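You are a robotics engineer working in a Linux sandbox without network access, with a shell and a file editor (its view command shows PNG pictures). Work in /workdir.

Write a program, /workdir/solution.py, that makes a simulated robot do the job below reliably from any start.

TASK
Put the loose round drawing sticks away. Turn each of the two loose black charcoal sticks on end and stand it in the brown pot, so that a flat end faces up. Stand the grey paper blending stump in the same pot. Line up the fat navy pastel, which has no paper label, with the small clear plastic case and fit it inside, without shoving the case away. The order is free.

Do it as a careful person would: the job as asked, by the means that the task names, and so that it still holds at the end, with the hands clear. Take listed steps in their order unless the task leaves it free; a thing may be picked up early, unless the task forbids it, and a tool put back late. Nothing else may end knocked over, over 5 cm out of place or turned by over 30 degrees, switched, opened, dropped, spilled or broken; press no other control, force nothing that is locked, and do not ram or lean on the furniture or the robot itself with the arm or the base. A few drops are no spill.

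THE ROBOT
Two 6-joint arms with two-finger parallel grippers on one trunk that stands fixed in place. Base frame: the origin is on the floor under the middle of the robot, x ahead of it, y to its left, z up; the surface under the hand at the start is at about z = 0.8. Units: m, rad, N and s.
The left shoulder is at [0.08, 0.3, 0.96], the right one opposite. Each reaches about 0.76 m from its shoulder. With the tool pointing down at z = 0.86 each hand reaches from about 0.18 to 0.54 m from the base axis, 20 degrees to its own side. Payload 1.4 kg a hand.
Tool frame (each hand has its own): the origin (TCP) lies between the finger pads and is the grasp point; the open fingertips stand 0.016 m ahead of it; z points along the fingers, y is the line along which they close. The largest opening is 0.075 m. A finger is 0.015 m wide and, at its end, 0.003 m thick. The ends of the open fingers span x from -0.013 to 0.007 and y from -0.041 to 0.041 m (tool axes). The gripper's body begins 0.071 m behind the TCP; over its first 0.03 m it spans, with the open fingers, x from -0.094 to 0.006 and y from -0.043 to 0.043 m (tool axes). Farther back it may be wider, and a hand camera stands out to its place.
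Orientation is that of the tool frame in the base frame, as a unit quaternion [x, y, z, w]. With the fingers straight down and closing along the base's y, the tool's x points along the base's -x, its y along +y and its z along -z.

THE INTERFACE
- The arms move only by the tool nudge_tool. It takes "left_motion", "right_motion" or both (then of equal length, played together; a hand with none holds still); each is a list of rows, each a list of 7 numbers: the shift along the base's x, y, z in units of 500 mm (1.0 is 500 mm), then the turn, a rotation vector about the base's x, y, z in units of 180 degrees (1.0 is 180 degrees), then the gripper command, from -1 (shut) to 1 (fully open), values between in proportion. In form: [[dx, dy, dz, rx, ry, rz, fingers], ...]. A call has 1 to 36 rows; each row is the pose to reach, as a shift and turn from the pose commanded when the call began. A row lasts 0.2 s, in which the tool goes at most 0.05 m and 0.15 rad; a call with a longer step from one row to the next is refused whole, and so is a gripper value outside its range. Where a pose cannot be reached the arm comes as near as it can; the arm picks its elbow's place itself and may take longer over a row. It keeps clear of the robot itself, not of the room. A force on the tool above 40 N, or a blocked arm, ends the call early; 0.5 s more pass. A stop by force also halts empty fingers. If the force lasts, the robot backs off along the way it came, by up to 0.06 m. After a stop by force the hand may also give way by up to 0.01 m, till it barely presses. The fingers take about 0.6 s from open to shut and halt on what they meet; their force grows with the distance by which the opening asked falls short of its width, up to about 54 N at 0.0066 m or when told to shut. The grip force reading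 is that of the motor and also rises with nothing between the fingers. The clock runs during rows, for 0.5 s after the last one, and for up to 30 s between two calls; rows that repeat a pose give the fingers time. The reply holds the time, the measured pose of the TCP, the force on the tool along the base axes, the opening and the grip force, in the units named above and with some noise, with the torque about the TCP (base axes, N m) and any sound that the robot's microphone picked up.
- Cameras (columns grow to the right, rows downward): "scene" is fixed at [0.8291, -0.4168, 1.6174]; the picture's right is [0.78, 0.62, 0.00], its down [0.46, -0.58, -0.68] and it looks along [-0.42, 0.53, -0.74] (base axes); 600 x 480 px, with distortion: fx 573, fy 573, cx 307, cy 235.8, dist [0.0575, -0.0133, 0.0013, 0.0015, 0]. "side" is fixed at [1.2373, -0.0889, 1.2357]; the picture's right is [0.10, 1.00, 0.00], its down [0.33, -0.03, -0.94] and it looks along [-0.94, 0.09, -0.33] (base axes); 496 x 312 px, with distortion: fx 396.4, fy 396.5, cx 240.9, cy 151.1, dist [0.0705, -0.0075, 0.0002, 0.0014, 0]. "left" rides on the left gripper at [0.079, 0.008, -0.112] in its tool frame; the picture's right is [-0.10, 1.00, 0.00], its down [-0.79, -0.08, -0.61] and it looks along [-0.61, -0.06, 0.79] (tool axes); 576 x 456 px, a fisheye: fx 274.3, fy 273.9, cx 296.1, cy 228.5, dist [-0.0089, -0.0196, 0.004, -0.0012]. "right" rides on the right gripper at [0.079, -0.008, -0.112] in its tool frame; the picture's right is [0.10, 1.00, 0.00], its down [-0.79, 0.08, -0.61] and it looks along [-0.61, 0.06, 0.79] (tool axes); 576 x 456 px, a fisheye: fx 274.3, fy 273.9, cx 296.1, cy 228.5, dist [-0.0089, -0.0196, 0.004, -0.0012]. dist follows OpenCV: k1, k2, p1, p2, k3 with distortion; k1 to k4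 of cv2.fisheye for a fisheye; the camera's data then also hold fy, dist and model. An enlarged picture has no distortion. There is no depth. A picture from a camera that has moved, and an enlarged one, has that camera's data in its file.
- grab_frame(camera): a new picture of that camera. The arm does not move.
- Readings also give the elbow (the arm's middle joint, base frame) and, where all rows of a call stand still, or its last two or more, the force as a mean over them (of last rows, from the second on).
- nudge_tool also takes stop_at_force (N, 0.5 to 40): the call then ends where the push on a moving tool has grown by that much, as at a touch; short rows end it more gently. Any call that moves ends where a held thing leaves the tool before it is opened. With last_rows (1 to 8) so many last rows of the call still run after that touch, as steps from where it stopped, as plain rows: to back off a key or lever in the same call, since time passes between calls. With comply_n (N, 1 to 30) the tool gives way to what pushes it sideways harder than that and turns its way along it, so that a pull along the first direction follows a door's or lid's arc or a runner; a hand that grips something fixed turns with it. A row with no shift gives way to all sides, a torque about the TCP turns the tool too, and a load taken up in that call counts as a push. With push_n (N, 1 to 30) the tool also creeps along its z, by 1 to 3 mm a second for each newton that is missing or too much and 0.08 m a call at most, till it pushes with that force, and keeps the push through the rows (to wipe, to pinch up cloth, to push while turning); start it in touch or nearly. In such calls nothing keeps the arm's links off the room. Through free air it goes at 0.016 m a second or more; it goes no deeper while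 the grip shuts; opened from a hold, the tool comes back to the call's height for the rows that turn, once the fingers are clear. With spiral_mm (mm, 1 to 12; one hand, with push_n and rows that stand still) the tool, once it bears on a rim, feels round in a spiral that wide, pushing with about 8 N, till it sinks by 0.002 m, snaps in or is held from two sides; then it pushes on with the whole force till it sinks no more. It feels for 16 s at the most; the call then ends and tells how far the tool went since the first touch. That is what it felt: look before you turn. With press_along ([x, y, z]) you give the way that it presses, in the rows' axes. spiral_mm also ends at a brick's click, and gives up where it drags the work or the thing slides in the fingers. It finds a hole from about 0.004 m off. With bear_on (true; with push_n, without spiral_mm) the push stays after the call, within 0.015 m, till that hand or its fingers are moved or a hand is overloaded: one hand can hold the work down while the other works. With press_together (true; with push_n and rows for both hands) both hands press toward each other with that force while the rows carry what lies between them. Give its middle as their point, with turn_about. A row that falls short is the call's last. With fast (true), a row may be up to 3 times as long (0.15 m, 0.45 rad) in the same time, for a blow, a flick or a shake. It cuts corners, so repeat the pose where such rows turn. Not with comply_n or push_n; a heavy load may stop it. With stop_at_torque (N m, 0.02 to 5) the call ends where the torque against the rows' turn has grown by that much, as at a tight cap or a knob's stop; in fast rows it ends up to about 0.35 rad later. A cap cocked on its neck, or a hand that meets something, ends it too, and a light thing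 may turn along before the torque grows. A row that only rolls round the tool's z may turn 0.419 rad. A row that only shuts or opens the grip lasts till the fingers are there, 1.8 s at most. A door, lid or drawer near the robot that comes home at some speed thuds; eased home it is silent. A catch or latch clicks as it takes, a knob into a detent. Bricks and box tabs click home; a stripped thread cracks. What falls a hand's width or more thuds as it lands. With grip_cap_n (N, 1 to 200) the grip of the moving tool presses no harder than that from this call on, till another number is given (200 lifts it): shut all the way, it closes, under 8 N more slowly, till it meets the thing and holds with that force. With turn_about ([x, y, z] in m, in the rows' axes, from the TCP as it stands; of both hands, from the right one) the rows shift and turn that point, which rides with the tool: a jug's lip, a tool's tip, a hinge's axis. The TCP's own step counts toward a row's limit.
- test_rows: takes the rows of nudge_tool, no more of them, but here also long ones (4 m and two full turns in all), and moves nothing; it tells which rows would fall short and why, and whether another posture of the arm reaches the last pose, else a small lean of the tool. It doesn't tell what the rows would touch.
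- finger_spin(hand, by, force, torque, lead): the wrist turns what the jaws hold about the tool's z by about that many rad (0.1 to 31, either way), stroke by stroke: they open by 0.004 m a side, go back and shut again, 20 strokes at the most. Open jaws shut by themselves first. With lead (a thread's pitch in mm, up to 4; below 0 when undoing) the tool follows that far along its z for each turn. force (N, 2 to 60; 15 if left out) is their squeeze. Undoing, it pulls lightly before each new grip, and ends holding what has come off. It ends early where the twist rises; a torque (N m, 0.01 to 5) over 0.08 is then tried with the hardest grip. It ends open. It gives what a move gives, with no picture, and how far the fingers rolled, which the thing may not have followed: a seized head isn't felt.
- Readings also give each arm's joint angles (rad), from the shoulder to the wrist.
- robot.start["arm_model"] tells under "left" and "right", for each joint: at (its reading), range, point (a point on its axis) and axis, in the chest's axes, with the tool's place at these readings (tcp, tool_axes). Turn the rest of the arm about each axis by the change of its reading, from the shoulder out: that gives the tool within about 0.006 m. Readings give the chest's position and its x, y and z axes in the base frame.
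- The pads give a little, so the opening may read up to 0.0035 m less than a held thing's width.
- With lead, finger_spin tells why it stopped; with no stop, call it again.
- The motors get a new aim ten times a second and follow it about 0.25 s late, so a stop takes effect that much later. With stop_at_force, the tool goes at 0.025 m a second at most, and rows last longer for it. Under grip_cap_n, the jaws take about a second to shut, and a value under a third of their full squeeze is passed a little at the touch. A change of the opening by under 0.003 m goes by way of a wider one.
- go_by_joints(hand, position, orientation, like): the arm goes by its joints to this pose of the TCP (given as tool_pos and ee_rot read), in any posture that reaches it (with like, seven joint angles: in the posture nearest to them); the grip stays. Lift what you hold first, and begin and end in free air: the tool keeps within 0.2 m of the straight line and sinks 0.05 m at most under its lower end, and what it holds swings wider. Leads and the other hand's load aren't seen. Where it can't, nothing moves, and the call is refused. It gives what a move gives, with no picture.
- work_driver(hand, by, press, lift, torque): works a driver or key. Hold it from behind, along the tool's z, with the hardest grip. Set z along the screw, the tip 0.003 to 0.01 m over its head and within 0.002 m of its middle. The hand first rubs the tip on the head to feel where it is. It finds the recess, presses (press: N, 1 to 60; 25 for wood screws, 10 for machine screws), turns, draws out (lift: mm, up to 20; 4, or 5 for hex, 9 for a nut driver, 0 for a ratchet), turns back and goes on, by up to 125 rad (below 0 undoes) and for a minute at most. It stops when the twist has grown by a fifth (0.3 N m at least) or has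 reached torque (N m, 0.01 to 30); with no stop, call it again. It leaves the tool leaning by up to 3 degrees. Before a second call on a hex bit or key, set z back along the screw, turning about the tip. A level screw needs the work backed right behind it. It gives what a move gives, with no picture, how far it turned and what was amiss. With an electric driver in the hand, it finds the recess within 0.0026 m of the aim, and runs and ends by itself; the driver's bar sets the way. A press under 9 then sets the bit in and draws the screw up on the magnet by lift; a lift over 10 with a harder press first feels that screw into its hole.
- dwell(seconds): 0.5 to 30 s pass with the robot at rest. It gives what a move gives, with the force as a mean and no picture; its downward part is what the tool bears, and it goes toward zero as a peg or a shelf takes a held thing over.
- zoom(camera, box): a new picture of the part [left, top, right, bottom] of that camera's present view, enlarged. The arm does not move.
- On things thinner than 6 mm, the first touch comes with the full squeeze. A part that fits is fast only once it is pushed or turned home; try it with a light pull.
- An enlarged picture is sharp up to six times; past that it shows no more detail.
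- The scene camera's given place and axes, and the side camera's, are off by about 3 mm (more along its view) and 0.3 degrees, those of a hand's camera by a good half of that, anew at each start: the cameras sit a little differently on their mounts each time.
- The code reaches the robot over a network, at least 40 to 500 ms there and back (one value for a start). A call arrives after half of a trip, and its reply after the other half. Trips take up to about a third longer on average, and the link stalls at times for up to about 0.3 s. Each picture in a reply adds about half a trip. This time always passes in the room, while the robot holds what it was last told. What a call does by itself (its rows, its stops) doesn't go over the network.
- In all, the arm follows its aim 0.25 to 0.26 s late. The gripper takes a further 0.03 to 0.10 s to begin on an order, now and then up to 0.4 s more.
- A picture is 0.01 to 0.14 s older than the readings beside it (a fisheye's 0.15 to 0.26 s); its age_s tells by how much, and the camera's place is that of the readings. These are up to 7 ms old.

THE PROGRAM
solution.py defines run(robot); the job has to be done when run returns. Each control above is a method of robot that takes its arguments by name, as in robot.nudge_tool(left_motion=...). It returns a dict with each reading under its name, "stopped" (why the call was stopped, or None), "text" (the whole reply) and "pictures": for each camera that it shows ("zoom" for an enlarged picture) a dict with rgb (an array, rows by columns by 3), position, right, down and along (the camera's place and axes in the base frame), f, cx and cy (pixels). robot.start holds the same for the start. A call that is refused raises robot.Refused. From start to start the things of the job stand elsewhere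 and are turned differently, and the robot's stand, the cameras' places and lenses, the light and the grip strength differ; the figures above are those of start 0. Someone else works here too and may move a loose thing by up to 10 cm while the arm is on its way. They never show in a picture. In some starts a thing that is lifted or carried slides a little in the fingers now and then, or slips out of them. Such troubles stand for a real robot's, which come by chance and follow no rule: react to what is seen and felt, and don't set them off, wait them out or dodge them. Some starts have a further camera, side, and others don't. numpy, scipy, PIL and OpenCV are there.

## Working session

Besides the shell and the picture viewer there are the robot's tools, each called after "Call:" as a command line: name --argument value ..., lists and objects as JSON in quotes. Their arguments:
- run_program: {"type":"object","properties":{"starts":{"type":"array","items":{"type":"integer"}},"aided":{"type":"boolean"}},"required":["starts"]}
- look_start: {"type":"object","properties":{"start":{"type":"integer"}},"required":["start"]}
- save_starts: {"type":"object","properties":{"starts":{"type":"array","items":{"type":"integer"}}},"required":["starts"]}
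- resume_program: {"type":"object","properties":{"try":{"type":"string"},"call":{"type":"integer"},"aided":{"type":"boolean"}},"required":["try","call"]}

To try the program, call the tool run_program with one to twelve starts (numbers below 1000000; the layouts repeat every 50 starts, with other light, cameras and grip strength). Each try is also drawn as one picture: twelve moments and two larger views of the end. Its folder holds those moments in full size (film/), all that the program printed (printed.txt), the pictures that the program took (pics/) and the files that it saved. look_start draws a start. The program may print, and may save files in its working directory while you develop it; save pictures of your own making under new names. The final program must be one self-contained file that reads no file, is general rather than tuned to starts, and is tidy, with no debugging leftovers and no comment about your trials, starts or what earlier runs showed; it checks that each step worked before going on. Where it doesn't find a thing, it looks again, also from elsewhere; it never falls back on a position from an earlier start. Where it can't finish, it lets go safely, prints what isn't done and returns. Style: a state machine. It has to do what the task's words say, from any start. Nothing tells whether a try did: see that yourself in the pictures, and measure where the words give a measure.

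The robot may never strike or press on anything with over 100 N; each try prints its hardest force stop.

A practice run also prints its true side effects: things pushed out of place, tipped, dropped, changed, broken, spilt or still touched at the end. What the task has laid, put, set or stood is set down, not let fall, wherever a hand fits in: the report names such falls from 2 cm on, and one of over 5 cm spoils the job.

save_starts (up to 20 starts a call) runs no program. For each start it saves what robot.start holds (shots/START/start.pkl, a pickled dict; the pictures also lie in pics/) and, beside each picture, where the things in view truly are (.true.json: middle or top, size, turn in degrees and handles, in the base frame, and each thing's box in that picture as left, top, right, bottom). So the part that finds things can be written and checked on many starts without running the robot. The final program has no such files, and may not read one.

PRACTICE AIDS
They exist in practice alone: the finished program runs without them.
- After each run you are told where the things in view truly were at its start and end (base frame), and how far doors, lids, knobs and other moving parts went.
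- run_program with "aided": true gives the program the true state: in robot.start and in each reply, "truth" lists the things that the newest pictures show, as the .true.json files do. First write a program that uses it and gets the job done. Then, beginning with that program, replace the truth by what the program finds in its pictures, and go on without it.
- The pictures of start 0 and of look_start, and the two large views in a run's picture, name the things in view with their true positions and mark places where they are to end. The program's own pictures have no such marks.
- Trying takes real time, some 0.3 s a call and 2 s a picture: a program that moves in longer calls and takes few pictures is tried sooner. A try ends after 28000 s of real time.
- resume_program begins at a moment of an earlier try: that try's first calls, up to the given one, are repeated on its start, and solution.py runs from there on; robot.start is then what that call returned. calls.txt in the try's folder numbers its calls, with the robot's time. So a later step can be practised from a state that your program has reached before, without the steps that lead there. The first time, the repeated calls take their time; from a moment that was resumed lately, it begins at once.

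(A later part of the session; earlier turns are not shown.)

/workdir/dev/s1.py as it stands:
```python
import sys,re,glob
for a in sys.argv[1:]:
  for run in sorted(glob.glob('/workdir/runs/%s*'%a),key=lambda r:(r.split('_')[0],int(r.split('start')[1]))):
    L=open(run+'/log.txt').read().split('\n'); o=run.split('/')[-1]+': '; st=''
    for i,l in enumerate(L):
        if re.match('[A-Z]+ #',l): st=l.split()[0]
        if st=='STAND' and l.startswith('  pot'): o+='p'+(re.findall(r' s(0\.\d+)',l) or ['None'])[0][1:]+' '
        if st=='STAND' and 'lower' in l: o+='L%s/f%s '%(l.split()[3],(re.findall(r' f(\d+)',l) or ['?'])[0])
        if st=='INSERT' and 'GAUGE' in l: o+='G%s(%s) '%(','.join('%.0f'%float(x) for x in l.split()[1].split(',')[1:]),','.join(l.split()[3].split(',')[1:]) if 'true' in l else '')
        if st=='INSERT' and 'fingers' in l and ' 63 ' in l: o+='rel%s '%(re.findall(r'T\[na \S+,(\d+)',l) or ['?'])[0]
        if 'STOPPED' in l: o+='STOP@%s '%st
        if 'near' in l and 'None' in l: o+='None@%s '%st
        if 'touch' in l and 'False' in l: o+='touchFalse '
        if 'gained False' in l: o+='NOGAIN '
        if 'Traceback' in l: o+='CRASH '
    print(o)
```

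Call:
run_program --starts '[8,9,11,25,39,14,45,30]' --aided true

```text
start 8: the program ran to its end; ended at 358 s after 168 calls; force stops 0; side effects: none; picture: runs/018_start8/film.png
truly, at the start (base frame, m): charcoal stick middle [0.547, 0.033, 0.805], turned -62.0 degrees; brush water pot middle [0.721, -0.009, 0.842], turned -155.0 degrees; charcoal stick middle [0.457, 0.11, 0.805], turned -97.0 degrees; paper blending stump middle [0.366, 0.225, 0.807], turned -149.0 degrees; fat pastel middle [0.385, 0.004, 0.811], turned -135.0 degrees; clear case top [0.359, -0.105, 0.804], turned -154.0 degrees; clear pastel case middle [0.359, -0.105, 0.813], turned -154.0 degrees; blue working pastel middle [0.644, 0.299, 0.812], turned -7.0 degrees; green working pastel middle [0.644, 0.227, 0.812], turned -7.0 degrees; pastel dish middle [0.65, 0.28, 0.807], turned -94.0 degrees; square pastel middle [0.61, -0.454, 0.815], turned -90.0 degrees; yellow working pastel middle [0.656, 0.263, 0.812], turned -1.0 degrees; red working pastel middle [0.656, 0.335, 0.812], turned -1.0 degrees; square pastel middle [0.63, -0.454, 0.815], turned -89.0 degrees; square pastel middle [0.61, -0.501, 0.815], turned -90.0 degrees; square pastel middle [0.65, -0.453, 0.815], turned -90.0 degrees
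truly, at the end (base frame, m): charcoal stick middle [0.718, -0.007, 0.865], turned 16.0 degrees; brush water pot middle [0.714, -0.013, 0.842], turned -155.0 degrees; charcoal stick middle [0.724, 0.0, 0.86], turned -82.0 degrees; paper blending stump middle [0.694, -0.024, 0.873], turned 6.0 degrees; fat pastel middle [0.357, -0.104, 0.815], turned -154.0 degrees; clear case top [0.359, -0.105, 0.804], turned -154.0 degrees; clear pastel case middle [0.359, -0.105, 0.813], turned -154.0 degrees; square pastel middle [0.61, -0.454, 0.815], turned -90.0 degrees; square pastel middle [0.61, -0.501, 0.815], turned -90.0 degrees; square pastel middle [0.61, -0.548, 0.815], turned -89.0 degrees; square pastel middle [0.63, -0.454, 0.815], turned -89.0 degrees; square pastel middle [0.63, -0.5, 0.815], turned -90.0 degrees; square pastel middle [0.61, -0.594, 0.815], turned -90.0 degrees; square pastel middle [0.63, -0.548, 0.814], turned -90.0 degrees; square pastel middle [0.65, -0.453, 0.815], turned -90.0 degrees; square pastel middle [0.61, -0.642, 0.815], turned -90.0 degrees
Everything is put away.
ap gr st ap gr st ap gr al in ap gr la ap gr st t=352

start 9: the program ran to its end; ended at 351 s after 175 calls; force stops 0; side effects: none; picture: runs/018_start9/film.png
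truly, at the start (base frame, m): charcoal stick middle [0.493, 0.051, 0.805], turned -59.0 degrees; brush water pot middle [0.593, 0.026, 0.842], turned -4.0 degrees; charcoal stick middle [0.441, 0.229, 0.805], turned 121.0 degrees; paper blending stump middle [0.303, 0.22, 0.807], turned 40.0 degrees; fat pastel middle [0.359, -0.161, 0.811], turned -10.0 degrees; clear case top [0.4, 0.005, 0.804], turned -97.0 degrees; square pastel middle [0.56, -0.404, 0.815], turned -90.0 degrees; green working pastel middle [0.594, 0.277, 0.812], turned -7.0 degrees; blue working pastel middle [0.594, 0.349, 0.812], turned -7.0 degrees; square pastel middle [0.58, -0.404, 0.815], turned -89.0 degrees; yellow working pastel middle [0.606, 0.313, 0.812], turned -1.0 degrees; pastel dish middle [0.6, 0.33, 0.807], turned -94.0 degrees; square pastel middle [0.56, -0.451, 0.815], turned -90.0 degrees; red working pastel middle [0.606, 0.385, 0.812], turned -1.0 degrees; square pastel middle [0.58, -0.45, 0.815], turned -90.0 degrees; square pastel middle [0.58, -0.498, 0.814], turned -90.0 degrees
truly, at the end (base frame, m): charcoal stick middle [0.609, 0.021, 0.861], turned -46.0 degrees; brush water pot middle [0.593, 0.026, 0.842], turned -4.0 degrees; charcoal stick middle [0.588, 0.046, 0.864], turned 84.0 degrees; paper blending stump middle [0.605, 0.006, 0.873], turned -35.0 degrees; fat pastel middle [0.397, 0.004, 0.815], turned -96.0 degrees; clear case top [0.398, 0.005, 0.804], turned -96.0 degrees; square pastel middle [0.56, -0.498, 0.815], turned -89.0 degrees; square pastel middle [0.56, -0.451, 0.815], turned -90.0 degrees; square pastel middle [0.56, -0.544, 0.815], turned -90.0 degrees; square pastel middle [0.56, -0.404, 0.815], turned -90.0 degrees;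 square pastel middle [0.56, -0.592, 0.815], turned -90.0 degrees; square pastel middle [0.58, -0.45, 0.815], turned -90.0 degrees; square pastel middle [0.58, -0.498, 0.814], turned -90.0 degrees; square pastel middle [0.58, -0.545, 0.814], turned -90.0 degrees; square pastel middle [0.58, -0.404, 0.815], turned -89.0 degrees; square pastel middle [0.58, -0.592, 0.815], turned -90.0 degrees
Everything is put away.
ap gr st ap ap gr al in ap gr la ap gr st ap gr st t=347

start 11: the program ran to its end; ended at 412 s after 196 calls; force stops 0; side effects: none; picture: runs/018_start11/film.png
truly, at the start (base frame, m): charcoal stick middle [0.52, 0.101, 0.805], turned -122.0 degrees; brush water pot middle [0.723, 0.083, 0.842], turned 93.0 degrees; charcoal stick middle [0.348, 0.167, 0.805], turned 171.0 degrees; paper blending stump middle [0.386, 0.302, 0.807], turned 120.0 degrees; fat pastel middle [0.521, -0.01, 0.811], turned -140.0 degrees; clear case top [0.395, -0.138, 0.804], turned 59.0 degrees; clear pastel case middle [0.395, -0.138, 0.813], turned 59.0 degrees; square pastel middle [0.61, -0.404, 0.815], turned -90.0 degrees; green working pastel middle [0.644, 0.277, 0.812], turned -7.0 degrees; blue working pastel middle [0.644, 0.349, 0.812], turned -7.0 degrees; square pastel middle [0.63, -0.404, 0.815], turned -89.0 degrees; pastel dish middle [0.65, 0.33, 0.807], turned -94.0 degrees; yellow working pastel middle [0.656, 0.313, 0.812], turned -1.0 degrees; square pastel middle [0.61, -0.451, 0.815], turned -90.0 degrees; red working pastel middle [0.656, 0.385, 0.812], turned -1.0 degrees; square pastel middle [0.63, -0.45, 0.815], turned -90.0 degrees
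truly, at the end (base frame, m): charcoal stick middle [0.741, 0.1, 0.866], turned 35.0 degrees; brush water pot middle [0.723, 0.083, 0.842], turned 93.0 degrees; charcoal stick middle [0.724, 0.067, 0.86], turned 138.0 degrees; paper blending stump middle [0.741, 0.087, 0.87], turned -157.0 degrees; fat pastel middle [0.397, -0.135, 0.815], turned -117.0 degrees; clear case top [0.396, -0.139, 0.804], turned 63.0 degrees; clear pastel case middle [0.396, -0.139, 0.813], turned 63.0 degrees; square pastel middle [0.61, -0.451, 0.815], turned -90.0 degrees; square pastel middle [0.61, -0.498, 0.815], turned -89.0 degrees; square pastel middle [0.61, -0.404, 0.815], turned -90.0 degrees; square pastel middle [0.63, -0.45, 0.815], turned -90.0 degrees; square pastel middle [0.63, -0.498, 0.814], turned -90.0 degrees; square pastel middle [0.63, -0.404, 0.815], turned -89.0 degrees
Everything is put away.
ap gr st ap gr st ap gr st ap gr al in al in al in t=406

start 25: the program ran to its end; ended at 451 s after 202 calls; force stops 0; side effects: none; picture: runs/018_start25/film.png
truly, at the start (base frame, m): charcoal stick middle [0.46, 0.134, 0.805], turned -61.0 degrees; brush water pot middle [0.766, 0.075, 0.842], turned -133.0 degrees; charcoal stick middle [0.433, -0.012, 0.805], turned -132.0 degrees; paper blending stump middle [0.355, -0.019, 0.807], turned 91.0 degrees; fat pastel middle [0.3, -0.069, 0.811], turned 169.0 degrees; clear case top [0.401, -0.23, 0.804], turned 88.0 degrees; clear pastel case middle [0.401, -0.23, 0.813], turned 88.0 degrees; blue working pastel middle [0.594, 0.299, 0.812], turned -7.0 degrees; pastel dish middle [0.6, 0.28, 0.807], turned -94.0 degrees; green working pastel middle [0.594, 0.227, 0.812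], turned -7.0 degrees; red working pastel middle [0.606, 0.335, 0.812], turned -1.0 degrees; yellow working pastel middle [0.606, 0.263, 0.812], turned -1.0 degrees; square pastel middle [0.56, -0.454, 0.815], turned -90.0 degrees; square pastel middle [0.58, -0.454, 0.815], turned -89.0 degrees; square pastel middle [0.6, -0.453, 0.815], turned -90.0 degrees; square pastel middle [0.56, -0.501, 0.815], turned -90.0 degrees
truly, at the end (base frame, m): charcoal stick middle [0.774, 0.062, 0.861], turned -85.0 degrees; brush water pot middle [0.766, 0.075, 0.842], turned -133.0 degrees; charcoal stick middle [0.789, 0.08, 0.865], turned -132.0 degrees; paper blending stump middle [0.748, 0.09, 0.874], turned 131.0 degrees; fat pastel middle [0.397, -0.232, 0.815], turned 90.0 degrees; clear case top [0.398, -0.23, 0.804], turned 90.0 degrees; clear pastel case middle [0.398, -0.23, 0.813], turned 90.0 degrees; square pastel middle [0.56, -0.454, 0.815], turned -90.0 degrees; square pastel middle [0.56, -0.501, 0.815], turned -90.0 degrees; square pastel middle [0.56, -0.548, 0.815], turned -89.0 degrees; square pastel middle [0.58, -0.454, 0.815], turned -89.0 degrees; square pastel middle [0.56, -0.594, 0.815], turned -90.0 degrees; square pastel middle [0.58, -0.5, 0.815], turned -90.0 degrees; square pastel middle [0.58, -0.548, 0.814], turned -90.0 degrees; square pastel middle [0.56, -0.642, 0.815], turned -90.0 degrees; square pastel middle [0.58, -0.595, 0.814], turned -90.0 degrees
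Everything is put away.
ap gr st ap gr la ap gr st ap gr al in ap gr la ap ap gr la ap gr st t=444

start 39: the program ran to its end; ended at 417 s after 178 calls; force stops 0; side effects: none; picture: runs/018_start39/film.png
truly, at the start (base frame, m): charcoal stick middle [0.47, -0.056, 0.805], turned 10.0 degrees; brush water pot middle [0.78, 0.037, 0.842], turned 157.0 degrees; charcoal stick middle [0.385, 0.02, 0.805], turned -6.0 degrees; paper blending stump middle [0.301, 0.174, 0.807], turned 101.0 degrees; fat pastel middle [0.375, -0.062, 0.811], turned -86.0 degrees; clear case top [0.382, -0.197, 0.804], turned 119.0 degrees; clear pastel case middle [0.382, -0.197, 0.813], turned 119.0 degrees; blue working pastel middle [0.594, 0.249, 0.812], turned -7.0 degrees; red working pastel middle [0.606, 0.285, 0.812], turned -1.0 degrees; pastel dish middle [0.6, 0.23, 0.807], turned -94.0 degrees; yellow working pastel middle [0.606, 0.213, 0.812], turned -1.0 degrees; green working pastel middle [0.594, 0.177, 0.812], turned -7.0 degrees; square pastel middle [0.56, -0.504, 0.815], turned -90.0 degrees; sanguine pastel pencil middle [0.64, 0.42, 0.804], turned -2.0 degrees; square pastel middle [0.58, -0.504, 0.815], turned -89.0 degrees; indigo pastel pencil middle [0.64, 0.455, 0.804], turned 2.0 degrees
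truly, at the end (base frame, m): charcoal stick middle [0.781, 0.017, 0.864], turned 72.0 degrees; brush water pot middle [0.78, 0.037, 0.842], turned 157.0 degrees; charcoal stick middle [0.77, 0.038, 0.866], turned 35.0 degrees; paper blending stump middle [0.794, 0.05, 0.868], turned 179.0 degrees; fat pastel middle [0.381, -0.196, 0.815], turned -63.0 degrees; clear case top [0.382, -0.196, 0.804], turned 117.0 degrees; clear pastel case middle [0.382, -0.196, 0.813], turned 117.0 degrees; square pastel middle [0.56, -0.504, 0.815], turned -90.0 degrees; square pastel middle [0.56, -0.551, 0.815], turned -90.0 degrees; square pastel middle [0.58, -0.504, 0.815], turned -89.0 degrees; square pastel middle [0.58, -0.55, 0.815], turned -90.0 degrees; square pastel middle [0.6, -0.503, 0.815], turned -90.0 degrees; square pastel middle [0.6, -0.55, 0.815], turned -90.0 degrees; square pastel middle [0.62, -0.503, 0.815], turned -90.0 degrees; square pastel middle [0.62, -0.551, 0.815], turned -90.0 degrees; indigo pastel pencil middle [0.64, 0.455, 0.804], turned 2.0 degrees
Everything is put away.
ap gr st ap gr al in ap gr st ap gr st la ap gr st t=411

start 14: the program ran to its end; ended at 409 s after 197 calls; force stops 0; side effects: none; picture: runs/018_start14/film.png
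truly, at the start (base frame, m): charcoal stick middle [0.597, 0.037, 0.805], turned -58.0 degrees; brush water pot middle [0.735, -0.016, 0.842], turned 10.0 degrees; charcoal stick middle [0.517, -0.016, 0.805], turned -77.0 degrees; paper blending stump middle [0.383, -0.033, 0.807], turned -103.0 degrees; fat pastel middle [0.466, -0.137, 0.811], turned -8.0 degrees; clear case top [0.452, -0.248, 0.804], turned -32.0 degrees; clear pastel case middle [0.452, -0.248, 0.813], turned -32.0 degrees; blue working pastel middle [0.694, 0.249, 0.812], turned -7.0 degrees; red working pastel middle [0.706, 0.285, 0.812], turned -1.0 degrees; pastel dish middle [0.7, 0.23, 0.807], turned -94.0 degrees; yellow working pastel middle [0.706, 0.213, 0.812], turned -1.0 degrees; green working pastel middle [0.694, 0.177, 0.812], turned -7.0 degrees; square pastel middle [0.66, -0.504, 0.815], turned -90.0 degrees; square pastel middle [0.68, -0.504, 0.815], turned -89.0 degrees; sanguine pastel pencil middle [0.74, 0.42, 0.804], turned -2.0 degrees; square pastel middle [0.66, -0.551, 0.815], turned -90.0 degrees
truly, at the end (base frame, m): charcoal stick middle [0.736, -0.014, 0.866], turned -180.0 degrees; brush water pot middle [0.735, -0.016, 0.842], turned 10.0 degrees; charcoal stick middle [0.722, 0.0, 0.862], turned 82.0 degrees; paper blending stump middle [0.745, -0.029, 0.867], turned 90.0 degrees; fat pastel middle [0.453, -0.248, 0.815], turned -34.0 degrees; clear case top [0.452, -0.248, 0.804], turned -33.0 degrees; clear pastel case middle [0.452, -0.248, 0.813], turned -33.0 degrees
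Everything is put away.
ap gr st ap gr al in ap gr st ap gr la ap gr st t=404

start 45: the program ran to its end; ended at 404 s after 190 calls; force stops 0; side effects: none; picture: runs/018_start45/film.png
truly, at the start (base frame, m): charcoal stick middle [0.549, 0.071, 0.805], turned 94.0 degrees; brush water pot middle [0.796, 0.073, 0.842], turned 143.0 degrees; charcoal stick middle [0.498, 0.24, 0.805], turned -87.0 degrees; paper blending stump middle [0.456, 0.077, 0.807], turned 117.0 degrees; fat pastel middle [0.396, -0.177, 0.811], turned 137.0 degrees; clear case top [0.551, -0.026, 0.804], turned 4.0 degrees; blue working pastel middle [0.644, 0.299, 0.812], turned -7.0 degrees; green working pastel middle [0.644, 0.227, 0.812], turned -7.0 degrees; pastel dish middle [0.65, 0.28, 0.807], turned -94.0 degrees; red working pastel middle [0.656, 0.335, 0.812], turned -1.0 degrees; yellow working pastel middle [0.656, 0.263, 0.812], turned -1.0 degrees; square pastel middle [0.61, -0.501, 0.815], turned -90.0 degrees; square pastel middle [0.63, -0.5, 0.815], turned -90.0 degrees; clear pastel case middle [0.551, -0.026, 0.813], turned 4.0 degrees; square pastel middle [0.61, -0.548, 0.815], turned -89.0 degrees; sanguine pastel pencil middle [0.69, 0.47, 0.804], turned -2.0 degrees
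truly, at the end (base frame, m): charcoal stick middle [0.789, 0.056, 0.863], turned -106.0 degrees; brush water pot middle [0.796, 0.073, 0.842], turned 143.0 degrees; charcoal stick middle [0.78, 0.067, 0.861], turned 67.0 degrees; paper blending stump middle [0.784, 0.081, 0.867], turned -7.0 degrees; fat pastel middle [0.55, -0.029, 0.815], turned -174.0 degrees; clear case top [0.55, -0.03, 0.804], turned 6.0 degrees; square pastel middle [0.61, -0.454, 0.815], turned -90.0 degrees; square pastel middle [0.61, -0.501, 0.815], turned -90.0 degrees; square pastel middle [0.61, -0.548, 0.815], turned -89.0 degrees; square pastel middle [0.63, -0.454, 0.815], turned -89.0 degrees; square pastel middle [0.63, -0.5, 0.815], turned -90.0 degrees; square pastel middle [0.63, -0.548, 0.814], turned -90.0 degrees
Everything is put away.
ap gr st ap gr st ap gr la ap gr st ap gr al in t=398

start 30: the program ran to its end; ended at 284 s after 151 calls; force stops 0; side effects: none; picture: runs/018_start30/film.png
truly, at the start (base frame, m): charcoal stick middle [0.592, 0.187, 0.805], turned 73.0 degrees; brush water pot middle [0.69, 0.171, 0.842], turned -76.0 degrees; charcoal stick middle [0.417, 0.248, 0.805], turned -94.0 degrees; paper blending stump middle [0.511, 0.23, 0.807], turned 121.0 degrees; fat pastel middle [0.462, -0.087, 0.811], turned 54.0 degrees; clear case top [0.601, 0.049, 0.804], turned 176.0 degrees; green working pastel middle [0.694, 0.277, 0.812], turned -7.0 degrees; blue working pastel middle [0.694, 0.349, 0.812], turned -7.0 degrees; square pastel middle [0.66, -0.451, 0.815], turned -90.0 degrees; pastel dish middle [0.7, 0.33, 0.807], turned -94.0 degrees; yellow working pastel middle [0.706, 0.313, 0.812], turned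 -1.0 degrees; red working pastel middle [0.706, 0.385, 0.812], turned -1.0 degrees; square pastel middle [0.68, -0.45, 0.815], turned -90.0 degrees; clear pastel case middle [0.601, 0.049, 0.813], turned 176.0 degrees; square pastel middle [0.66, -0.498, 0.815], turned -89.0 degrees; square pastel middle [0.68, -0.498, 0.814], turned -90.0 degrees
truly, at the end (base frame, m): charcoal stick middle [0.677, 0.158, 0.863], turned 69.0 degrees; brush water pot middle [0.69, 0.171, 0.842], turned -75.0 degrees; charcoal stick middle [0.708, 0.176, 0.861], turned -33.0 degrees; paper blending stump middle [0.709, 0.161, 0.872], turned -47.0 degrees; fat pastel middle [0.603, 0.049, 0.815], turned -5.0 degrees; clear case top [0.601, 0.05, 0.804], turned 175.0 degrees
Everything is put away.
ap gr st ap gr st ap gr st ap gr al in t=280
```

```bash
cd /workdir; python3 dev/s1.py 018; grep -c -i 'reach\|stopped' runs/018*/moves.txt; grep -h -i 'out of reach' runs/018*/moves.txt | cut -c1-330 | head -20
```

```text
018_start8: p.74 L3.0/f804 p.68 L3.2/f803 rel828 p.72 L8.9/f813 
018_start9: p.69 L1.7/f804 None@APPROACH rel831 p.85 L1.5/f806 p.56 L-2.4/f803 
018_start11: p.70 L-1.7/f812 p.51 L1.5/f803 p.65 L-0.9/f803 rel832 
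018_start14: p.87 L1.1/f806 rel833 p.59 L1.3/f803 p.80 L-3.5/f804 
018_start25: p.73 L-2.3/f810 p.68 L-3.3/f804 rel830 p.58 L-1.6/f806 
018_start30: p.78 L1.5/f806 p.73 L0.7/f804 p.78 L0.8/f803 rel827 
018_start39: p.70 L-1.7/f803 rel830 p.63 L1.8/f804 p.69 p.57 L-1.5/f804 
018_start45: p.64 L-2.9/f804 p.73 L0.9/f804 p.74 L2.0/f803 rel826 
runs/018_start11/moves.txt:0
runs/018_start14/moves.txt:0
runs/018_start25/moves.txt:0
runs/018_start30/moves.txt:0
runs/018_start39/moves.txt:0
runs/018_start45/moves.txt:0
runs/018_start8/moves.txt:0
runs/018_start9/moves.txt:0
```

View /workdir/runs/018_start39/film.png

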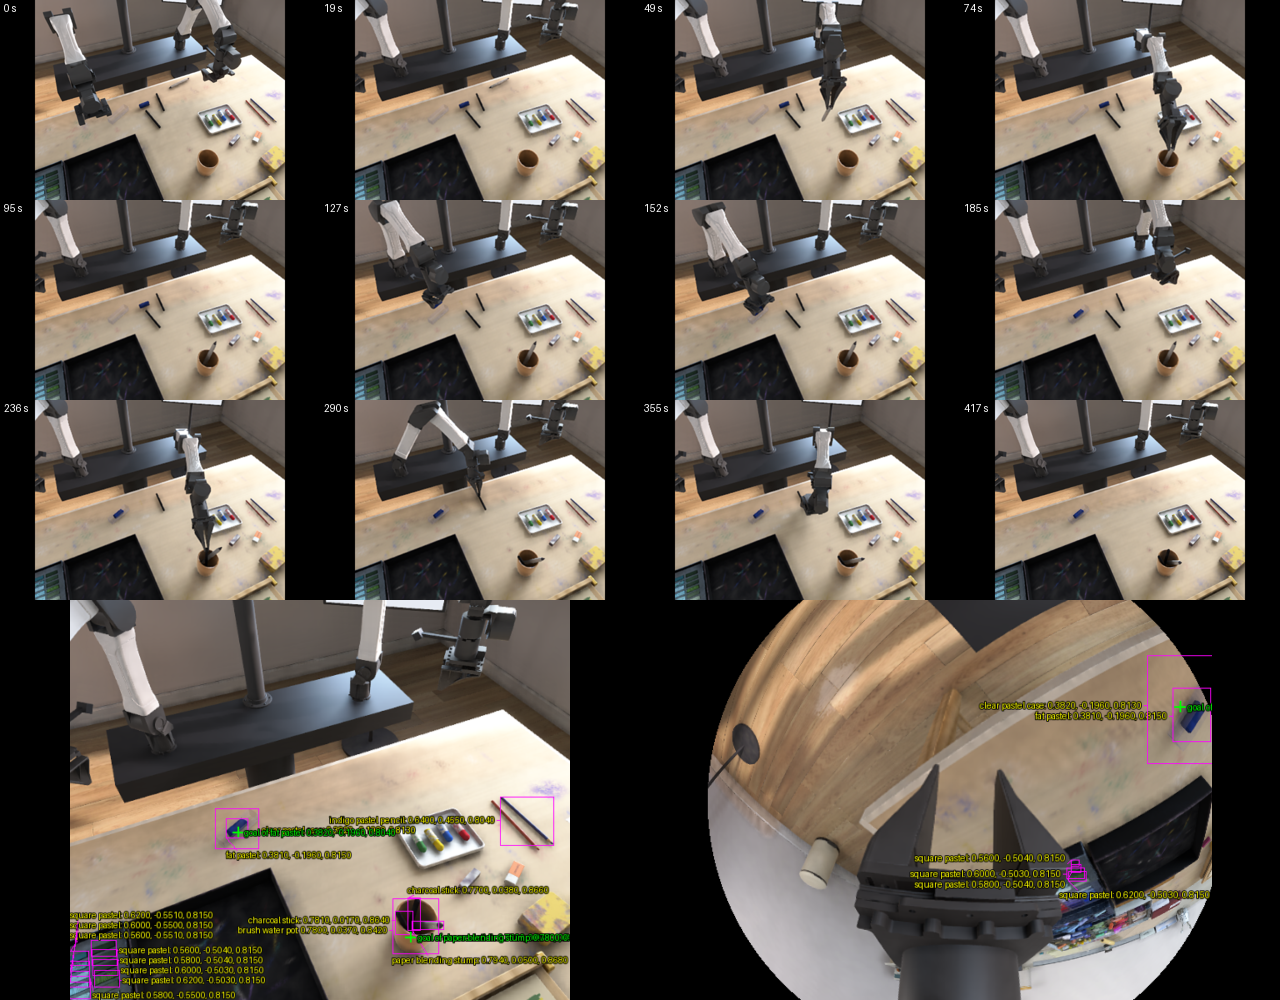

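```bash
cd /workdir; sed -n '/^ALIGN/,$p' runs/018_start11/log.txt | cut -c1-200 | head -90
```

```text
ALIGN #135 t=284
  swing #136 l True to 390,-132,872 miss -2.0,0.6,-13.7 gap51.3
  held #139 -4.6,0.0,11.6 -> -4.8,1.0,10.9 b0->0 s0.84  true-in-tool -4,-6,13 wt0  T[na 397,-141,872 y-113 t2]
  near #139 cl 403,-132,811 y53 s0.62 d 4.9,4.0,-2.2  T[cl 395,-138,813 y59 t0]
  case #139 cl 403,-133,811 y57 s0.63  T[cl 395,-138,813 y59 t0]
  GAUGE 2.0,1.1,60.9 true -2,-3,57 ct0
  settle #142 l True to 395,-129,850 miss 0.3,-0.6,3.3 gap51.3
  held #143 -4.8,1.0,10.9 -> -5.1,1.0,11.3 b0->-0 s0.85  true-in-tool -3,-8,12 wt0  T[na 397,-139,837 y-115 t3]
  near #143 cl 405,-137,808 y52 s0.64 d 2.6,-4.1,-3.2  T[cl 395,-138,813 y59 t0]
  case #143 cl 405,-137,808 y54 s0.64  T[cl 395,-138,813 y59 t0]
  GAUGE 4.2,5.1,28.2 true 0,-2,22 ct0
  settle #146 l True to 397,-133,842 miss -2.2,3.3,-2.4 gap51.0
  held #147 -5.1,1.0,11.3 -> -5.1,1.0,11.3 b-0->0 s0.83  true-in-tool -4,-6,12 wt0  T[na 404,-146,835 y-118 t2]
  near #147 cl 408,-141,812 y52 s0.59 d 3.1,-4.1,3.2  T[cl 399,-141,817 y59 t16]
  case #147 cl 408,-140,813 y53 s0.63  T[cl 399,-141,817 y59 t16]
  GAUGE 0.3,-0.6,21.6 true -2,-7,16 ct16
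INSERT #147 t=309
  go #148 miss -1.9,2.4,-8.3  T[na 406,-148,835 y-118 t1] T[cl 400,-141,818 y59 t22]
  go #149 miss 8.3,-10.3,21.9  T[na 397,-137,836 y-119 t4] T[cl 395,-138,813 y59 t0]
ALIGN #149 t=314
  swing #150 l True to 389,-132,872 miss 0.5,-1.4,6.9 gap51.0
  held #151 -5.1,1.0,11.3 -> -4.8,1.0,10.9 b0->0 s0.84  true-in-tool -4,-5,14 wt1  T[na 395,-139,854 y-112 t3]
  near #151 cl 400,-132,815 y53 s0.61 d 1.9,4.2,1.0  T[cl 395,-138,813 y59 t0]
  case #151 cl 400,-133,814 y56 s0.61  T[cl 395,-138,813 y59 t0]
  GAUGE 0.4,1.1,41.0 true -1,-1,39 ct0
  settle #154 l True to 392,-129,853 miss -0.0,-0.4,-0.2 gap51.0
  held #155 -4.8,1.0,10.9 -> -4.8,1.0,10.9 b0->0 s0.84  true-in-tool -4,-8,13 wt1  T[na 395,-139,843 y-117 t2]
  near #155 cl 403,-131,814 y53 s0.63 d 3.1,1.6,-0.4  T[cl 395,-138,813 y59 t0]
  case #155 cl 402,-131,814 y54 s0.62  T[cl 395,-138,813 y59 t0]
  GAUGE -1.2,1.4,29.0 true -1,-1,28 ct0
  settle #158 l True to 394,-127,847 miss 0.5,-0.3,-0.4 gap51.0
  held #159 -4.8,1.0,10.9 -> -4.8,1.0,10.9 b0->0 s0.85  true-in-tool -4,-8,12 wt0  T[na 397,-137,838 y-119 t2]
  near #159 cl 401,-131,814 y53 s0.63 d -1.2,0.0,-0.5  T[cl 394,-137,813 y60 t0]
  case #159 cl 400,-130,814 y53 s0.61  T[cl 394,-137,813 y60 t0]
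  GAUGE 1.6,-1.3,22.9 true 2,-3,23 ct0
  settle #160 l True to 393,-126,847 miss 0.3,0.1,0.9 gap51.0
  held #161 -4.8,1.0,10.9 -> -3.7,1.1,9.3 b0->0 s0.86  true-in-tool -5,-6,12 wt0  T[na 397,-136,837 y-119 t2]
  near #161 cl 404,-140,806 y53 s0.62 d 3.2,-9.8,-7.9  T[cl 394,-137,813 y60 t0]
  case #161 cl 401,-132,813 y52 s0.61  T[cl 394,-137,813 y60 t0]
  GAUGE 1.5,3.5,24.4 true 2,-2,22 ct0
  settle #164 l True to 394,-129,845 miss -0.6,0.5,-0.8 gap51.0
  held #165 -3.7,1.1,9.3 -> -4.3,1.0,10.1 b0->0 s0.87  true-in-tool -4,-6,12 wt0  T[na 399,-139,836 y-120 t2]
  near #165 cl 401,-132,813 y53 s0.62 d 0.1,0.3,-0.2  T[cl 394,-137,813 y60 t0]
  case #165 cl 400,-132,813 y53 s0.62  T[cl 394,-137,813 y60 t0]
  GAUGE 0.4,-1.9,23.1 true 1,-5,21 ct0
  settle #167 l True to 393,-128,846 miss 0.1,0.4,0.2 gap51.0
  held #170 -4.3,1.0,10.1 -> -4.5,1.0,10.5 b0->0 s0.86  true-in-tool -4,-6,13 wt0  T[na 396,-136,831 y-119 t3]
  near #170 cl 403,-139,807 y54 s0.62 d 2.2,-7.2,-5.6  T[cl 394,-137,813 y60 t0]
  case #170 cl 400,-132,814 y54 s0.62  T[cl 394,-137,813 y60 t0]
  GAUGE 1.5,1.0,17.5 true 2,-1,16 ct0
INSERT #170 t=356
  go #171 miss -4.3,4.9,-5.9  T[na 402,-142,832 y-118 t2] T[cl 397,-140,816 y60 t12]
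  go #172 miss 4.2,-5.7,12.2  T[na 397,-136,844 y-118 t2] T[cl 396,-139,813 y60 t0]
ALIGN #172 t=363
  swing #173 l True to 390,-133,871 miss -1.3,0.7,-7.7 gap51.0
  held #174 -4.5,1.0,10.5 -> -4.8,1.0,10.9 b0->0 s0.84  true-in-tool -4,-5,13 wt0  T[na 397,-142,869 y-112 t2]
  near #174 cl 404,-135,810 y54 s0.67 d 6.4,0.7,-3.6  T[cl 396,-139,813 y60 t0]
  case #174 cl 404,-136,810 y58 s0.68  T[cl 396,-139,813 y60 t0]
  GAUGE 2.5,3.2,59.0 true -2,-2,54 ct0
  settle #177 l True to 396,-132,849 miss 0.5,-0.9,3.6 gap51.0
  held #178 -4.8,1.0,10.9 -> -4.8,1.0,10.9 b0->0 s0.84  true-in-tool -4,-8,13 wt0  T[na 399,-142,835 y-114 t3]
  near #178 cl 403,-132,815 y54 s0.63 d -0.9,4.4,4.9  T[cl 396,-139,814 y60 t1]
  case #178 cl 403,-132,815 y57 s0.64  T[cl 396,-139,814 y60 t1]
  GAUGE -0.5,-2.1,20.5 true -1,-4,19 ct1
  settle #180 l True to 395,-129,848 miss -0.5,-0.3,-0.3 gap51.0
  held #181 -4.8,1.0,10.9 -> -4.3,1.3,10.1 b0->0 s0.85  true-in-tool -4,-8,12 wt1  T[na 398,-139,838 y-115 t2]
  near #181 cl 402,-130,814 y56 s0.62 d -0.2,2.3,-0.4  T[cl 395,-138,813 y62 t0]
  case #181 cl 402,-130,814 y57 s0.62  T[cl 395,-138,813 y62 t0]
  GAUGE 0.0,-0.7,23.8 true 1,-3,23 ct0
INSERT #181 t=383
  go #182 miss -2.9,4.0,-4.9  T[na 402,-141,832 y-115 t2] T[cl 398,-140,815 y64 t5]
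  go #183 miss 0.7,-0.4,4.5  T[na 401,-141,832 y-115 t2] T[cl 398,-140,814 y64 t3]
  fingers #184 63 gap 63.2 at 396,-128,842  T[na 401,-141,832 y-115 t2] T[cl 398,-140,814 y64 t3] =>  T[na 397,-135,815 y-116 t83] T[cl 396,-139,813 y63 t0]
  go #185 miss 1.5,-2.5,7.4  T[na 397,-135,815 y-117 t83] T[cl 396,-139,813 y63 t0]
  fingers #186 75 gap 75.1 at 394,-126,853  T[na 397,-135,815 y-117 t83] T[cl 396,-139,813 y63 t0] =>  T[na 397,-135,815 y-117 t83] T[cl 396,-139,813 y63 t0]
  go #187 miss -0.1,0.6,-3.2  T[na 397,-135,815 y-117 t83] T[cl 396,-139,813 y63 t0]
  near #188 na 405,-125,815 y57 s0.79 d 2.2,5.3,1.1  T[na 397,-135,815 y-117 t83]
  near #188 cl 405,-130,812 y58 s0.73 d 2.2,-0.3,-2.3  T[cl 396,-139,813 y63 t0]
SURVEY #188 t=396
  swing #189 l True to 220,470,950 miss -2.5,-1.3,-6.9 gap37.8
  spot po po 726,83,842 y0 s0.78
  spot ch 
  spot bl 
  spot na na 398,-132,812 y63 s0.88
  spot cl 
  edge 0.304 stood 3 boxed True things 2
CHOOSE #196 t=406
FINISH #196 t=406
```

```bash
cd /workdir; awk '/^STAND/{n++} n==3' runs/018_start39/log.txt | cut -c1-220 | head -24
```

```text
STAND #130 t=293
  held #132 39.4,0.0,28.1 -> 41.5,-0.7,30.9 b20->23 s0.79  true-in-tool 35,-18,25 wt4  T[ch 383,15,837 y-5 t24 f830]
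  swing #133 r True to 612,35,1020 miss 0.9,0.4,-15.5 gap8.9
  held #135 41.5,-0.7,30.9 -> 41.4,-0.2,31.1 b23->23 s0.77  true-in-tool 33,8,22 wt85  T[ch 610,44,996 y-127 t85 f934]
  pot #135 po 789,34,816 y-0 s0.69 d 12,-1,-26 tilt [1.9 0.5]  T[po 780,37,842 y157 t0]
LAY #135 t=304
  swing #136 r True to 330,25,862 miss -2.3,-1.0,0.4 gap8.9
  touch #139 True misread -5.4 miss -1.0,0.3,-0.0
  fingers #140 34 gap 33.7 at 330,16,818  T[ch 373,35,806 y-4 t22 f799] T[po 780,37,842 y157 t0] =>  T[ch 373,35,805 y-4 t22 f798] T[po 780,37,842 y157 t0]
SURVEY #141 t=322
  swing #143 r True to 220,-470,950 miss -2.5,-0.5,-7.3 gap37.0
  spot po po 778,35,842 y0 s0.85
  spot ch ch 368,34,805 y176 s0.94
  spot bl 
  spot na na 374,-197,812 y117 s0.81
  spot cl cl 377,-197,814 y116 s0.88
  edge 0.244 stood 2 boxed True things 4
CHOOSE #148 t=337
  plan ch 368,34,805 y176 s0.94 left b14 r18 cost 6.6 
APPROACH #148 t=337
  swing #149 l True to 418,34,864 miss -2.3,-1.9,-6.2 gap33.7
  near #150 ch 370,32,808 y174 s0.92 d 2.4,-2.0,3.4  T[ch 373,35,805 y-4 t22 f798]
GRIP #150 t=349
  touch #153 True misread 2.2 miss -1.2,0.9,-3.9
```

```bash
cd /workdir; grep -n 'plan na' runs/018_start*/log.txt; grep -E '^#(14[0-9]|15[0-9]|16[0-9]|17[0-9]|18[0-9]) ' runs/018_start11/moves.txt | cut -c1-230; cat dev/p1.py
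```

```text
runs/018_start11/log.txt:95:  plan na 525,-9,812 y40 s0.71 left b-25 r0 cost 3.0 
runs/018_start14/log.txt:39:  plan na 468,-135,812 y171 s0.96 right b0 r0 cost 0.1 
runs/018_start25/log.txt:90:  plan na 297,-70,812 y169 s0.93 right b0 r0 cost 1.2 
runs/018_start30/log.txt:95:  plan na 460,-92,812 y54 s0.84 left b-25 r0 cost 15.2 
runs/018_start39/log.txt:39:  plan na 371,-63,812 y93 s0.76 right b0 r0 cost 0.0 
runs/018_start45/log.txt:116:  plan na 394,-170,812 y137 s0.93 right b0 r0 cost 6.7 
runs/018_start8/log.txt:67:  plan na 388,2,812 y45 s0.82 right b0 r0 cost 0.0 
runs/018_start9/log.txt:52:  plan na 360,-158,812 y171 s0.85 right b0 r0 cost 0.0 
#140 t294.2 go<_g<settle l rows9 cmd 2,2,-32 got 1,0,-31 at 394,-132,855 F [0 0 2]  T[na 398,-142,845 y-115 t2] T[cl 395,-138,813 y59 t0] | el0.91 
#141 t296.9 go<_g<settle l rows8 cmd 1,3,-5 got -0,2,-5 at 393,-130,850 F [-6  9  0]  T[na 397,-140,841 y-115 t3] T[cl 395,-138,813 y59 t0] | el0.90 
#142 t299.5 go<_g<settle l rows9 cmd 1,1,0 got 1,2,-3 at 394,-128,847 F [-1  0  0]  T[na 397,-139,837 y-115 t3] T[cl 395,-138,813 y59 t0] | el0.92 
#144 t303.6 go<_g<settle l rows9 cmd 2,-5,-5 got 5,-6,1 at 399,-134,848 F [ 1 -2  1]  T[na 402,-145,838 y-118 t2] T[cl 395,-138,814 y59 t0] | el0.90 
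#145 t306.0 go<_g<settle l rows8 cmd -2,2,-6 got 1,-2,-2 at 400,-136,846 F [-2  2  2]  T[na 404,-146,836 y-118 t1] T[cl 398,-140,817 y59 t13] | el0.89 
#146 t308.7 go<_g<settle l rows8 cmd -3,3,-4 got -1,-0,-2 at 399,-136,844 F [-2  3  2]  T[na 404,-146,835 y-118 t2] T[cl 399,-140,817 y59 t15] | el0.90 
#148 t311.8 go<_g<insert l rows4 cmd -0,1,-9 got 3,-2,-0 at 402,-138,844 F [-3  4  3]  T[na 406,-148,835 y-118 t1] T[cl 400,-141,818 y59 t22] | el0.88 
#149 t314.0 go<_g<rise l rows7 cmd 1,-1,25 got -8,10,3 at 393,-128,847 F [-2  4 -1]  T[na 397,-137,836 y-119 t4] T[cl 395,-138,813 y59 t0] | el0.81 
#150 t317.5 swing<g<align l rows13 cmd -4,-5,25 got -4,-4,18 at 389,-131,865 F [ 3 -4  0]  T[na 395,-139,854 y-112 t3] T[cl 395,-138,813 y59 t0] | el0.81 
#152 t321.4 go<_g<settle l rows8 cmd 2,1,-12 got 2,0,-9 at 391,-131,856 F [ 1 -2  0]  T[na 395,-141,846 y-116 t2] T[cl 395,-138,813 y59 t0] | el0.92 
#153 t323.9 go<_g<settle l rows8 cmd 0,2,-3 got -1,1,-3 at 390,-130,853 F [ 1 -3  0]  T[na 394,-140,843 y-117 t2] T[cl 395,-138,813 y59 t0] | el0.94 
#154 t326.6 go<_g<settle l rows9 cmd 1,1,0 got 1,1,0 at 392,-128,853 F [ 2 -5  0]  T[na 395,-139,843 y-117 t2] T[cl 395,-138,813 y59 t0] | el0.93 
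#156 t331.0 go<_g<settle l rows8 cmd 2,1,-6 got 4,-1,2 at 396,-129,855 F [ 1 -1  1]  T[na 399,-140,846 y-118 t2] T[cl 395,-138,813 y59 t0] | el0.93 
#157 t333.2 go<_g<settle l rows7 cmd -1,3,-8 got -2,3,-13 at 394,-126,843 F [ 2 -3  0]  T[na 397,-137,833 y-119 t2] T[cl 395,-138,813 y59 t0] | el0.98 
#158 t335.9 go<_g<settle l rows9 cmd 1,-1,4 got 0,-0,5 at 394,-126,847 F [ 1 -2  1]  T[na 397,-137,838 y-119 t2] T[cl 394,-137,813 y60 t0] | el0.96 
#160 t339.8 go<_g<settle l rows8 cmd -2,-0,0 got -2,0,-1 at 392,-126,846 F [ 2 -1  1]  T[na 397,-136,837 y-119 t2] T[cl 394,-137,813 y60 t0] | el0.96 
#162 t344.3 go<_g<settle l rows9 cmd 2,-3,-1 got 1,-1,-3 at 393,-127,844 F [-8 10 -1]  T[na 397,-137,834 y-120 t2] T[cl 394,-137,813 y60 t0] | el0.98 
#163 t346.9 go<_g<settle l rows9 cmd 1,-1,1 got 4,-4,10 at 397,-131,854 F [ 4 -5  1]  T[na 401,-141,844 y-120 t1] T[cl 394,-137,813 y60 t0] | el0.93 
#164 t349.4 go<_g<settle l rows8 cmd -3,2,-9 got -2,2,-8 at 395,-129,846 F [0 0 1]  T[na 399,-139,836 y-120 t2] T[cl 394,-137,813 y60 t0] | el0.95 
#166 t353.8 go<_g<settle l rows9 cmd -2,1,-0 got -3,2,-3 at 392,-128,843 F [ 1 -1  0]  T[na 397,-137,833 y-120 t2] T[cl 394,-137,813 y60 t0] | el0.96 
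#167 t356.5 go<_g<settle l rows9 cmd 1,-0,3 got 1,-1,3 at 393,-128,845 F [1 0 2]  T[na 397,-138,836 y-119 t2] T[cl 394,-137,813 y60 t0] | el0.95 
#171 t360.9 go<_g<insert l rows5 cmd -0,-2,-5 got 3,-4,-4 at 397,-133,842 F [ 7 -9  3]  T[na 402,-142,832 y-118 t2] T[cl 397,-140,816 y60 t12] | el0.99 
#172 t363.2 go<_g<rise l rows7 cmd 0,-0,25 got -4,6,13 at 392,-127,855 F [-2  3 -2]  T[na 397,-136,844 y-118 t2] T[cl 396,-139,813 y60 t0] | el0.92 
#173 t366.9 swing<g<align l rows14 cmd -2,-5,17 got -1,-6,24 at 392,-134,879 F [ 1 -2  2]  T[na 397,-142,869 y-112 t2] T[cl 396,-139,813 y60 t0] | el0.81 
#175 t371.0 go<_g<settle l rows8 cmd 4,0,-30 got 3,-2,-26 at 395,-135,853 F [ 1 -2  1]  T[na 398,-145,843 y-114 t2] T[cl 396,-139,813 y60 t0] | el0.88 
#176 t373.6 go<_g<settle l rows9 cmd 1,3,-4 got 0,2,-4 at 395,-133,849 F [-1  1  1]  T[na 398,-143,839 y-114 t2] T[cl 396,-139,813 y60 t0] | el0.86 
#177 t376.1 go<_g<settle l rows8 cmd 1,1,-0 got 1,2,-4 at 395,-132,845 F [0 0 1]  T[na 399,-142,835 y-114 t3] T[cl 396,-139,814 y60 t1] | el0.88 
#179 t380.1 go<_g<settle l rows9 cmd -1,2,3 got -2,3,-4 at 394,-129,842 F [-4  4  0]  T[na 397,-139,831 y-115 t2] T[cl 396,-139,813 y62 t0] | el0.92 
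#180 t382.8 go<_g<settle l rows9 cmd 1,0,6 got 2,1,6 at 395,-128,848 F [ 2 -4  0]  T[na 398,-139,838 y-115 t2] T[cl 395,-138,813 y62 t0] | el0.91 
#182 t386.0 go<_g<insert l rows6 cmd -0,1,-11 got 3,-3,-7 at 398,-131,841 F [-1  0  0]  T[na 402,-141,832 y-115 t2] T[cl 398,-140,815 y64 t5] | el0.96 
#183 t387.9 go<_g<rise l rows3 cmd 0,-0,5 got -1,0,1 at 397,-131,842 F [-4  4 -1]  T[na 401,-141,832 y-115 t2] T[cl 398,-140,814 y64 t3] | el0.96 
#184 t389.1 set_fingers<_set<insert l rows1 cmd 0,0,0 got -1,2,-0 at 396,-128,842 F [ 1 -2 -1]  T[na 397,-135,815 y-116 t83] T[cl 396,-139,813 y63 t0] | el0.97 
#185 t391.2 go<_g<rise l rows6 cmd -0,0,18 got -2,2,11 at 394,-126,852 F [ 0  1 -3]  T[na 397,-135,815 y-117 t83] T[cl 396,-139,813 y63 t0] | el0.93 
#186 t392.5 set_fingers<_set<insert l rows1 cmd 0,-0,0 got 0,0,0 at 394,-126,853 F [-1  0 -1]  T[na 397,-135,815 y-117 t83] T[cl 396,-139,813 y63 t0] | el0.93 
#187 t395.6 go<_g<rise l rows11 cmd -1,1,45 got 0,-1,48 at 394,-126,901 F [-1  1 -2]  T[na 397,-135,815 y-117 t83] T[cl 396,-139,813 y63 t0] | el0.74 
#189 t404.6 swing<g<park l rows35 cmd -174,598,47 got -172,598,56 at 222,471,957 F [ 2 -1  0]  T[na 397,-135,815 y-117 t83] T[cl 396,-139,813 y63 t0] | el1.89 
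from v1 import *
for s in range(int(sys.argv[1]),int(sys.argv[2])):
    st=pickle.load(open(f'/workdir/shots/{s}/start.pkl','rb')); v=View(st['pictures']['scene']); T=truth(s); t0=time.time()
    th=[Thing.on_table(k,p,y) for k in T for p,y in T[k]]
    w=World(v,table_edge(v),th,[])
    # the unparked grippers would count as lid
    g=level_grid((0.5,0),(0.45,0.6),0.004,0.8); m=(w.to_lid==0)
    n,lab,stt,cen=cv2.connectedComponentsWithStats(np.uint8(m)); keep=[i for i in range(1,n) if cen[i][1]*0.004+0.05>0.52]
    w.to_lid=w.distances(np.isin(lab,keep)); w.to_clutter[g[...,0]<0.42]=0.05
    o='%2d '%s; slot=0
    for t in th[:4]:
        p=best_plan(w,t,slot); slot+=1
        if p is None: o+='| NONE '; continue
        g=p.grasp; o+='| %s%s b%3.0f r%3.0f %4.1f '%('*' if p.stopover else ' ',g.side[0],g.lean/DEGREE,g.roll/DEGREE,p.cost)
        w.swap(t)
    print(o,'%.0fs'%(time.time()-t0))
```

```bash
cd /workdir; for f in runs/018_start*/log.txt; do echo $f; grep -A2 '^INSERT' $f | grep -v '^--' | cut -c1-150; grep -c GAUGE $f; done; grep -h 'insert' runs/018_start*/moves.txt | grep 'go<insert' | cut -c1-200
```

```text
runs/018_start11/log.txt
INSERT #147 t=309
  go #148 miss -1.9,2.4,-8.3  T[na 406,-148,835 y-118 t1] T[cl 400,-141,818 y59 t22]
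  go #149 miss 8.3,-10.3,21.9  T[na 397,-137,836 y-119 t4] T[cl 395,-138,813 y59 t0]
INSERT #170 t=356
  go #171 miss -4.3,4.9,-5.9  T[na 402,-142,832 y-118 t2] T[cl 397,-140,816 y60 t12]
  go #172 miss 4.2,-5.7,12.2  T[na 397,-136,844 y-118 t2] T[cl 396,-139,813 y60 t0]
INSERT #181 t=383
  go #182 miss -2.9,4.0,-4.9  T[na 402,-141,832 y-115 t2] T[cl 398,-140,815 y64 t5]
  go #183 miss 0.7,-0.4,4.5  T[na 401,-141,832 y-115 t2] T[cl 398,-140,814 y64 t3]
12
runs/018_start14/log.txt
INSERT #80 t=158
  go #81 miss 1.1,1.3,-1.5  T[na 451,-249,833 y-35 t15] T[cl 452,-248,813 y-33 t0]
  fingers #82 63 gap 62.8 at 452,-249,840  T[na 451,-249,833 y-35 t15] T[cl 452,-248,813 y-33 t0] =>  T[na 453,-249,815 y-34 t34] T[cl 452,-248,813 y-
4
runs/018_start25/log.txt
INSERT #112 t=251
  go #113 miss -1.5,-0.3,-0.9  T[na 402,-230,830 y91 t14] T[cl 401,-230,814 y88 t1]
  fingers #114 63 gap 62.8 at 395,-231,838  T[na 402,-230,830 y91 t14] T[cl 401,-230,814 y88 t1] =>  T[na 400,-232,815 y88 t57] T[cl 401,-230,813 y88 
3
runs/018_start30/log.txt
INSERT #138 t=262
  go #139 miss 1.0,-2.8,2.3  T[na 601,52,827 y-2 t13] T[cl 601,50,813 y175 t0]
  fingers #140 63 gap 62.6 at 598,46,839  T[na 601,52,827 y-2 t13] T[cl 601,50,813 y175 t0] =>  T[na 602,49,815 y-5 t11] T[cl 601,50,813 y175 t0]
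4
runs/018_start39/log.txt
INSERT #68 t=152
  go #69 miss -3.5,-1.2,-3.7  T[na 385,-194,830 y-63 t13] T[cl 384,-195,814 y116 t1]
  go #70 miss 0.0,-0.3,3.6  T[na 385,-194,830 y-63 t13] T[cl 384,-195,813 y116 t0]
6
runs/018_start45/log.txt
INSERT #176 t=377
  go #177 miss 2.8,-0.0,2.6  T[na 549,-29,826 y-174 t24] T[cl 550,-30,813 y6 t0]
  fingers #178 63 gap 62.9 at 554,-35,828  T[na 549,-29,826 y-174 t24] T[cl 550,-30,813 y6 t0] =>  T[na 550,-29,815 y-174 t25] T[cl 550,-30,813 y6 t0]
5
runs/018_start8/log.txt
INSERT #95 t=204
  go #96 miss 0.4,0.1,-0.6  T[na 360,-106,828 y-153 t13] T[cl 359,-105,813 y-154 t0]
  fingers #97 63 gap 62.6 at 355,-87,845  T[na 360,-106,828 y-153 t13] T[cl 359,-105,813 y-154 t0] =>  T[na 357,-104,815 y-154 t50] T[cl 359,-105,813 
3
runs/018_start9/log.txt
INSERT #71 t=137
  go #72 miss -0.7,-0.8,-1.9  T[na 399,5,831 y-93 t16] T[cl 400,5,813 y-97 t0]
  fingers #73 63 gap 63.0 at 393,-2,840  T[na 399,5,831 y-93 t16] T[cl 400,5,813 y-97 t0] =>  T[na 398,4,815 y-97 t53] T[cl 399,5,813 y-97 t0]
3
```

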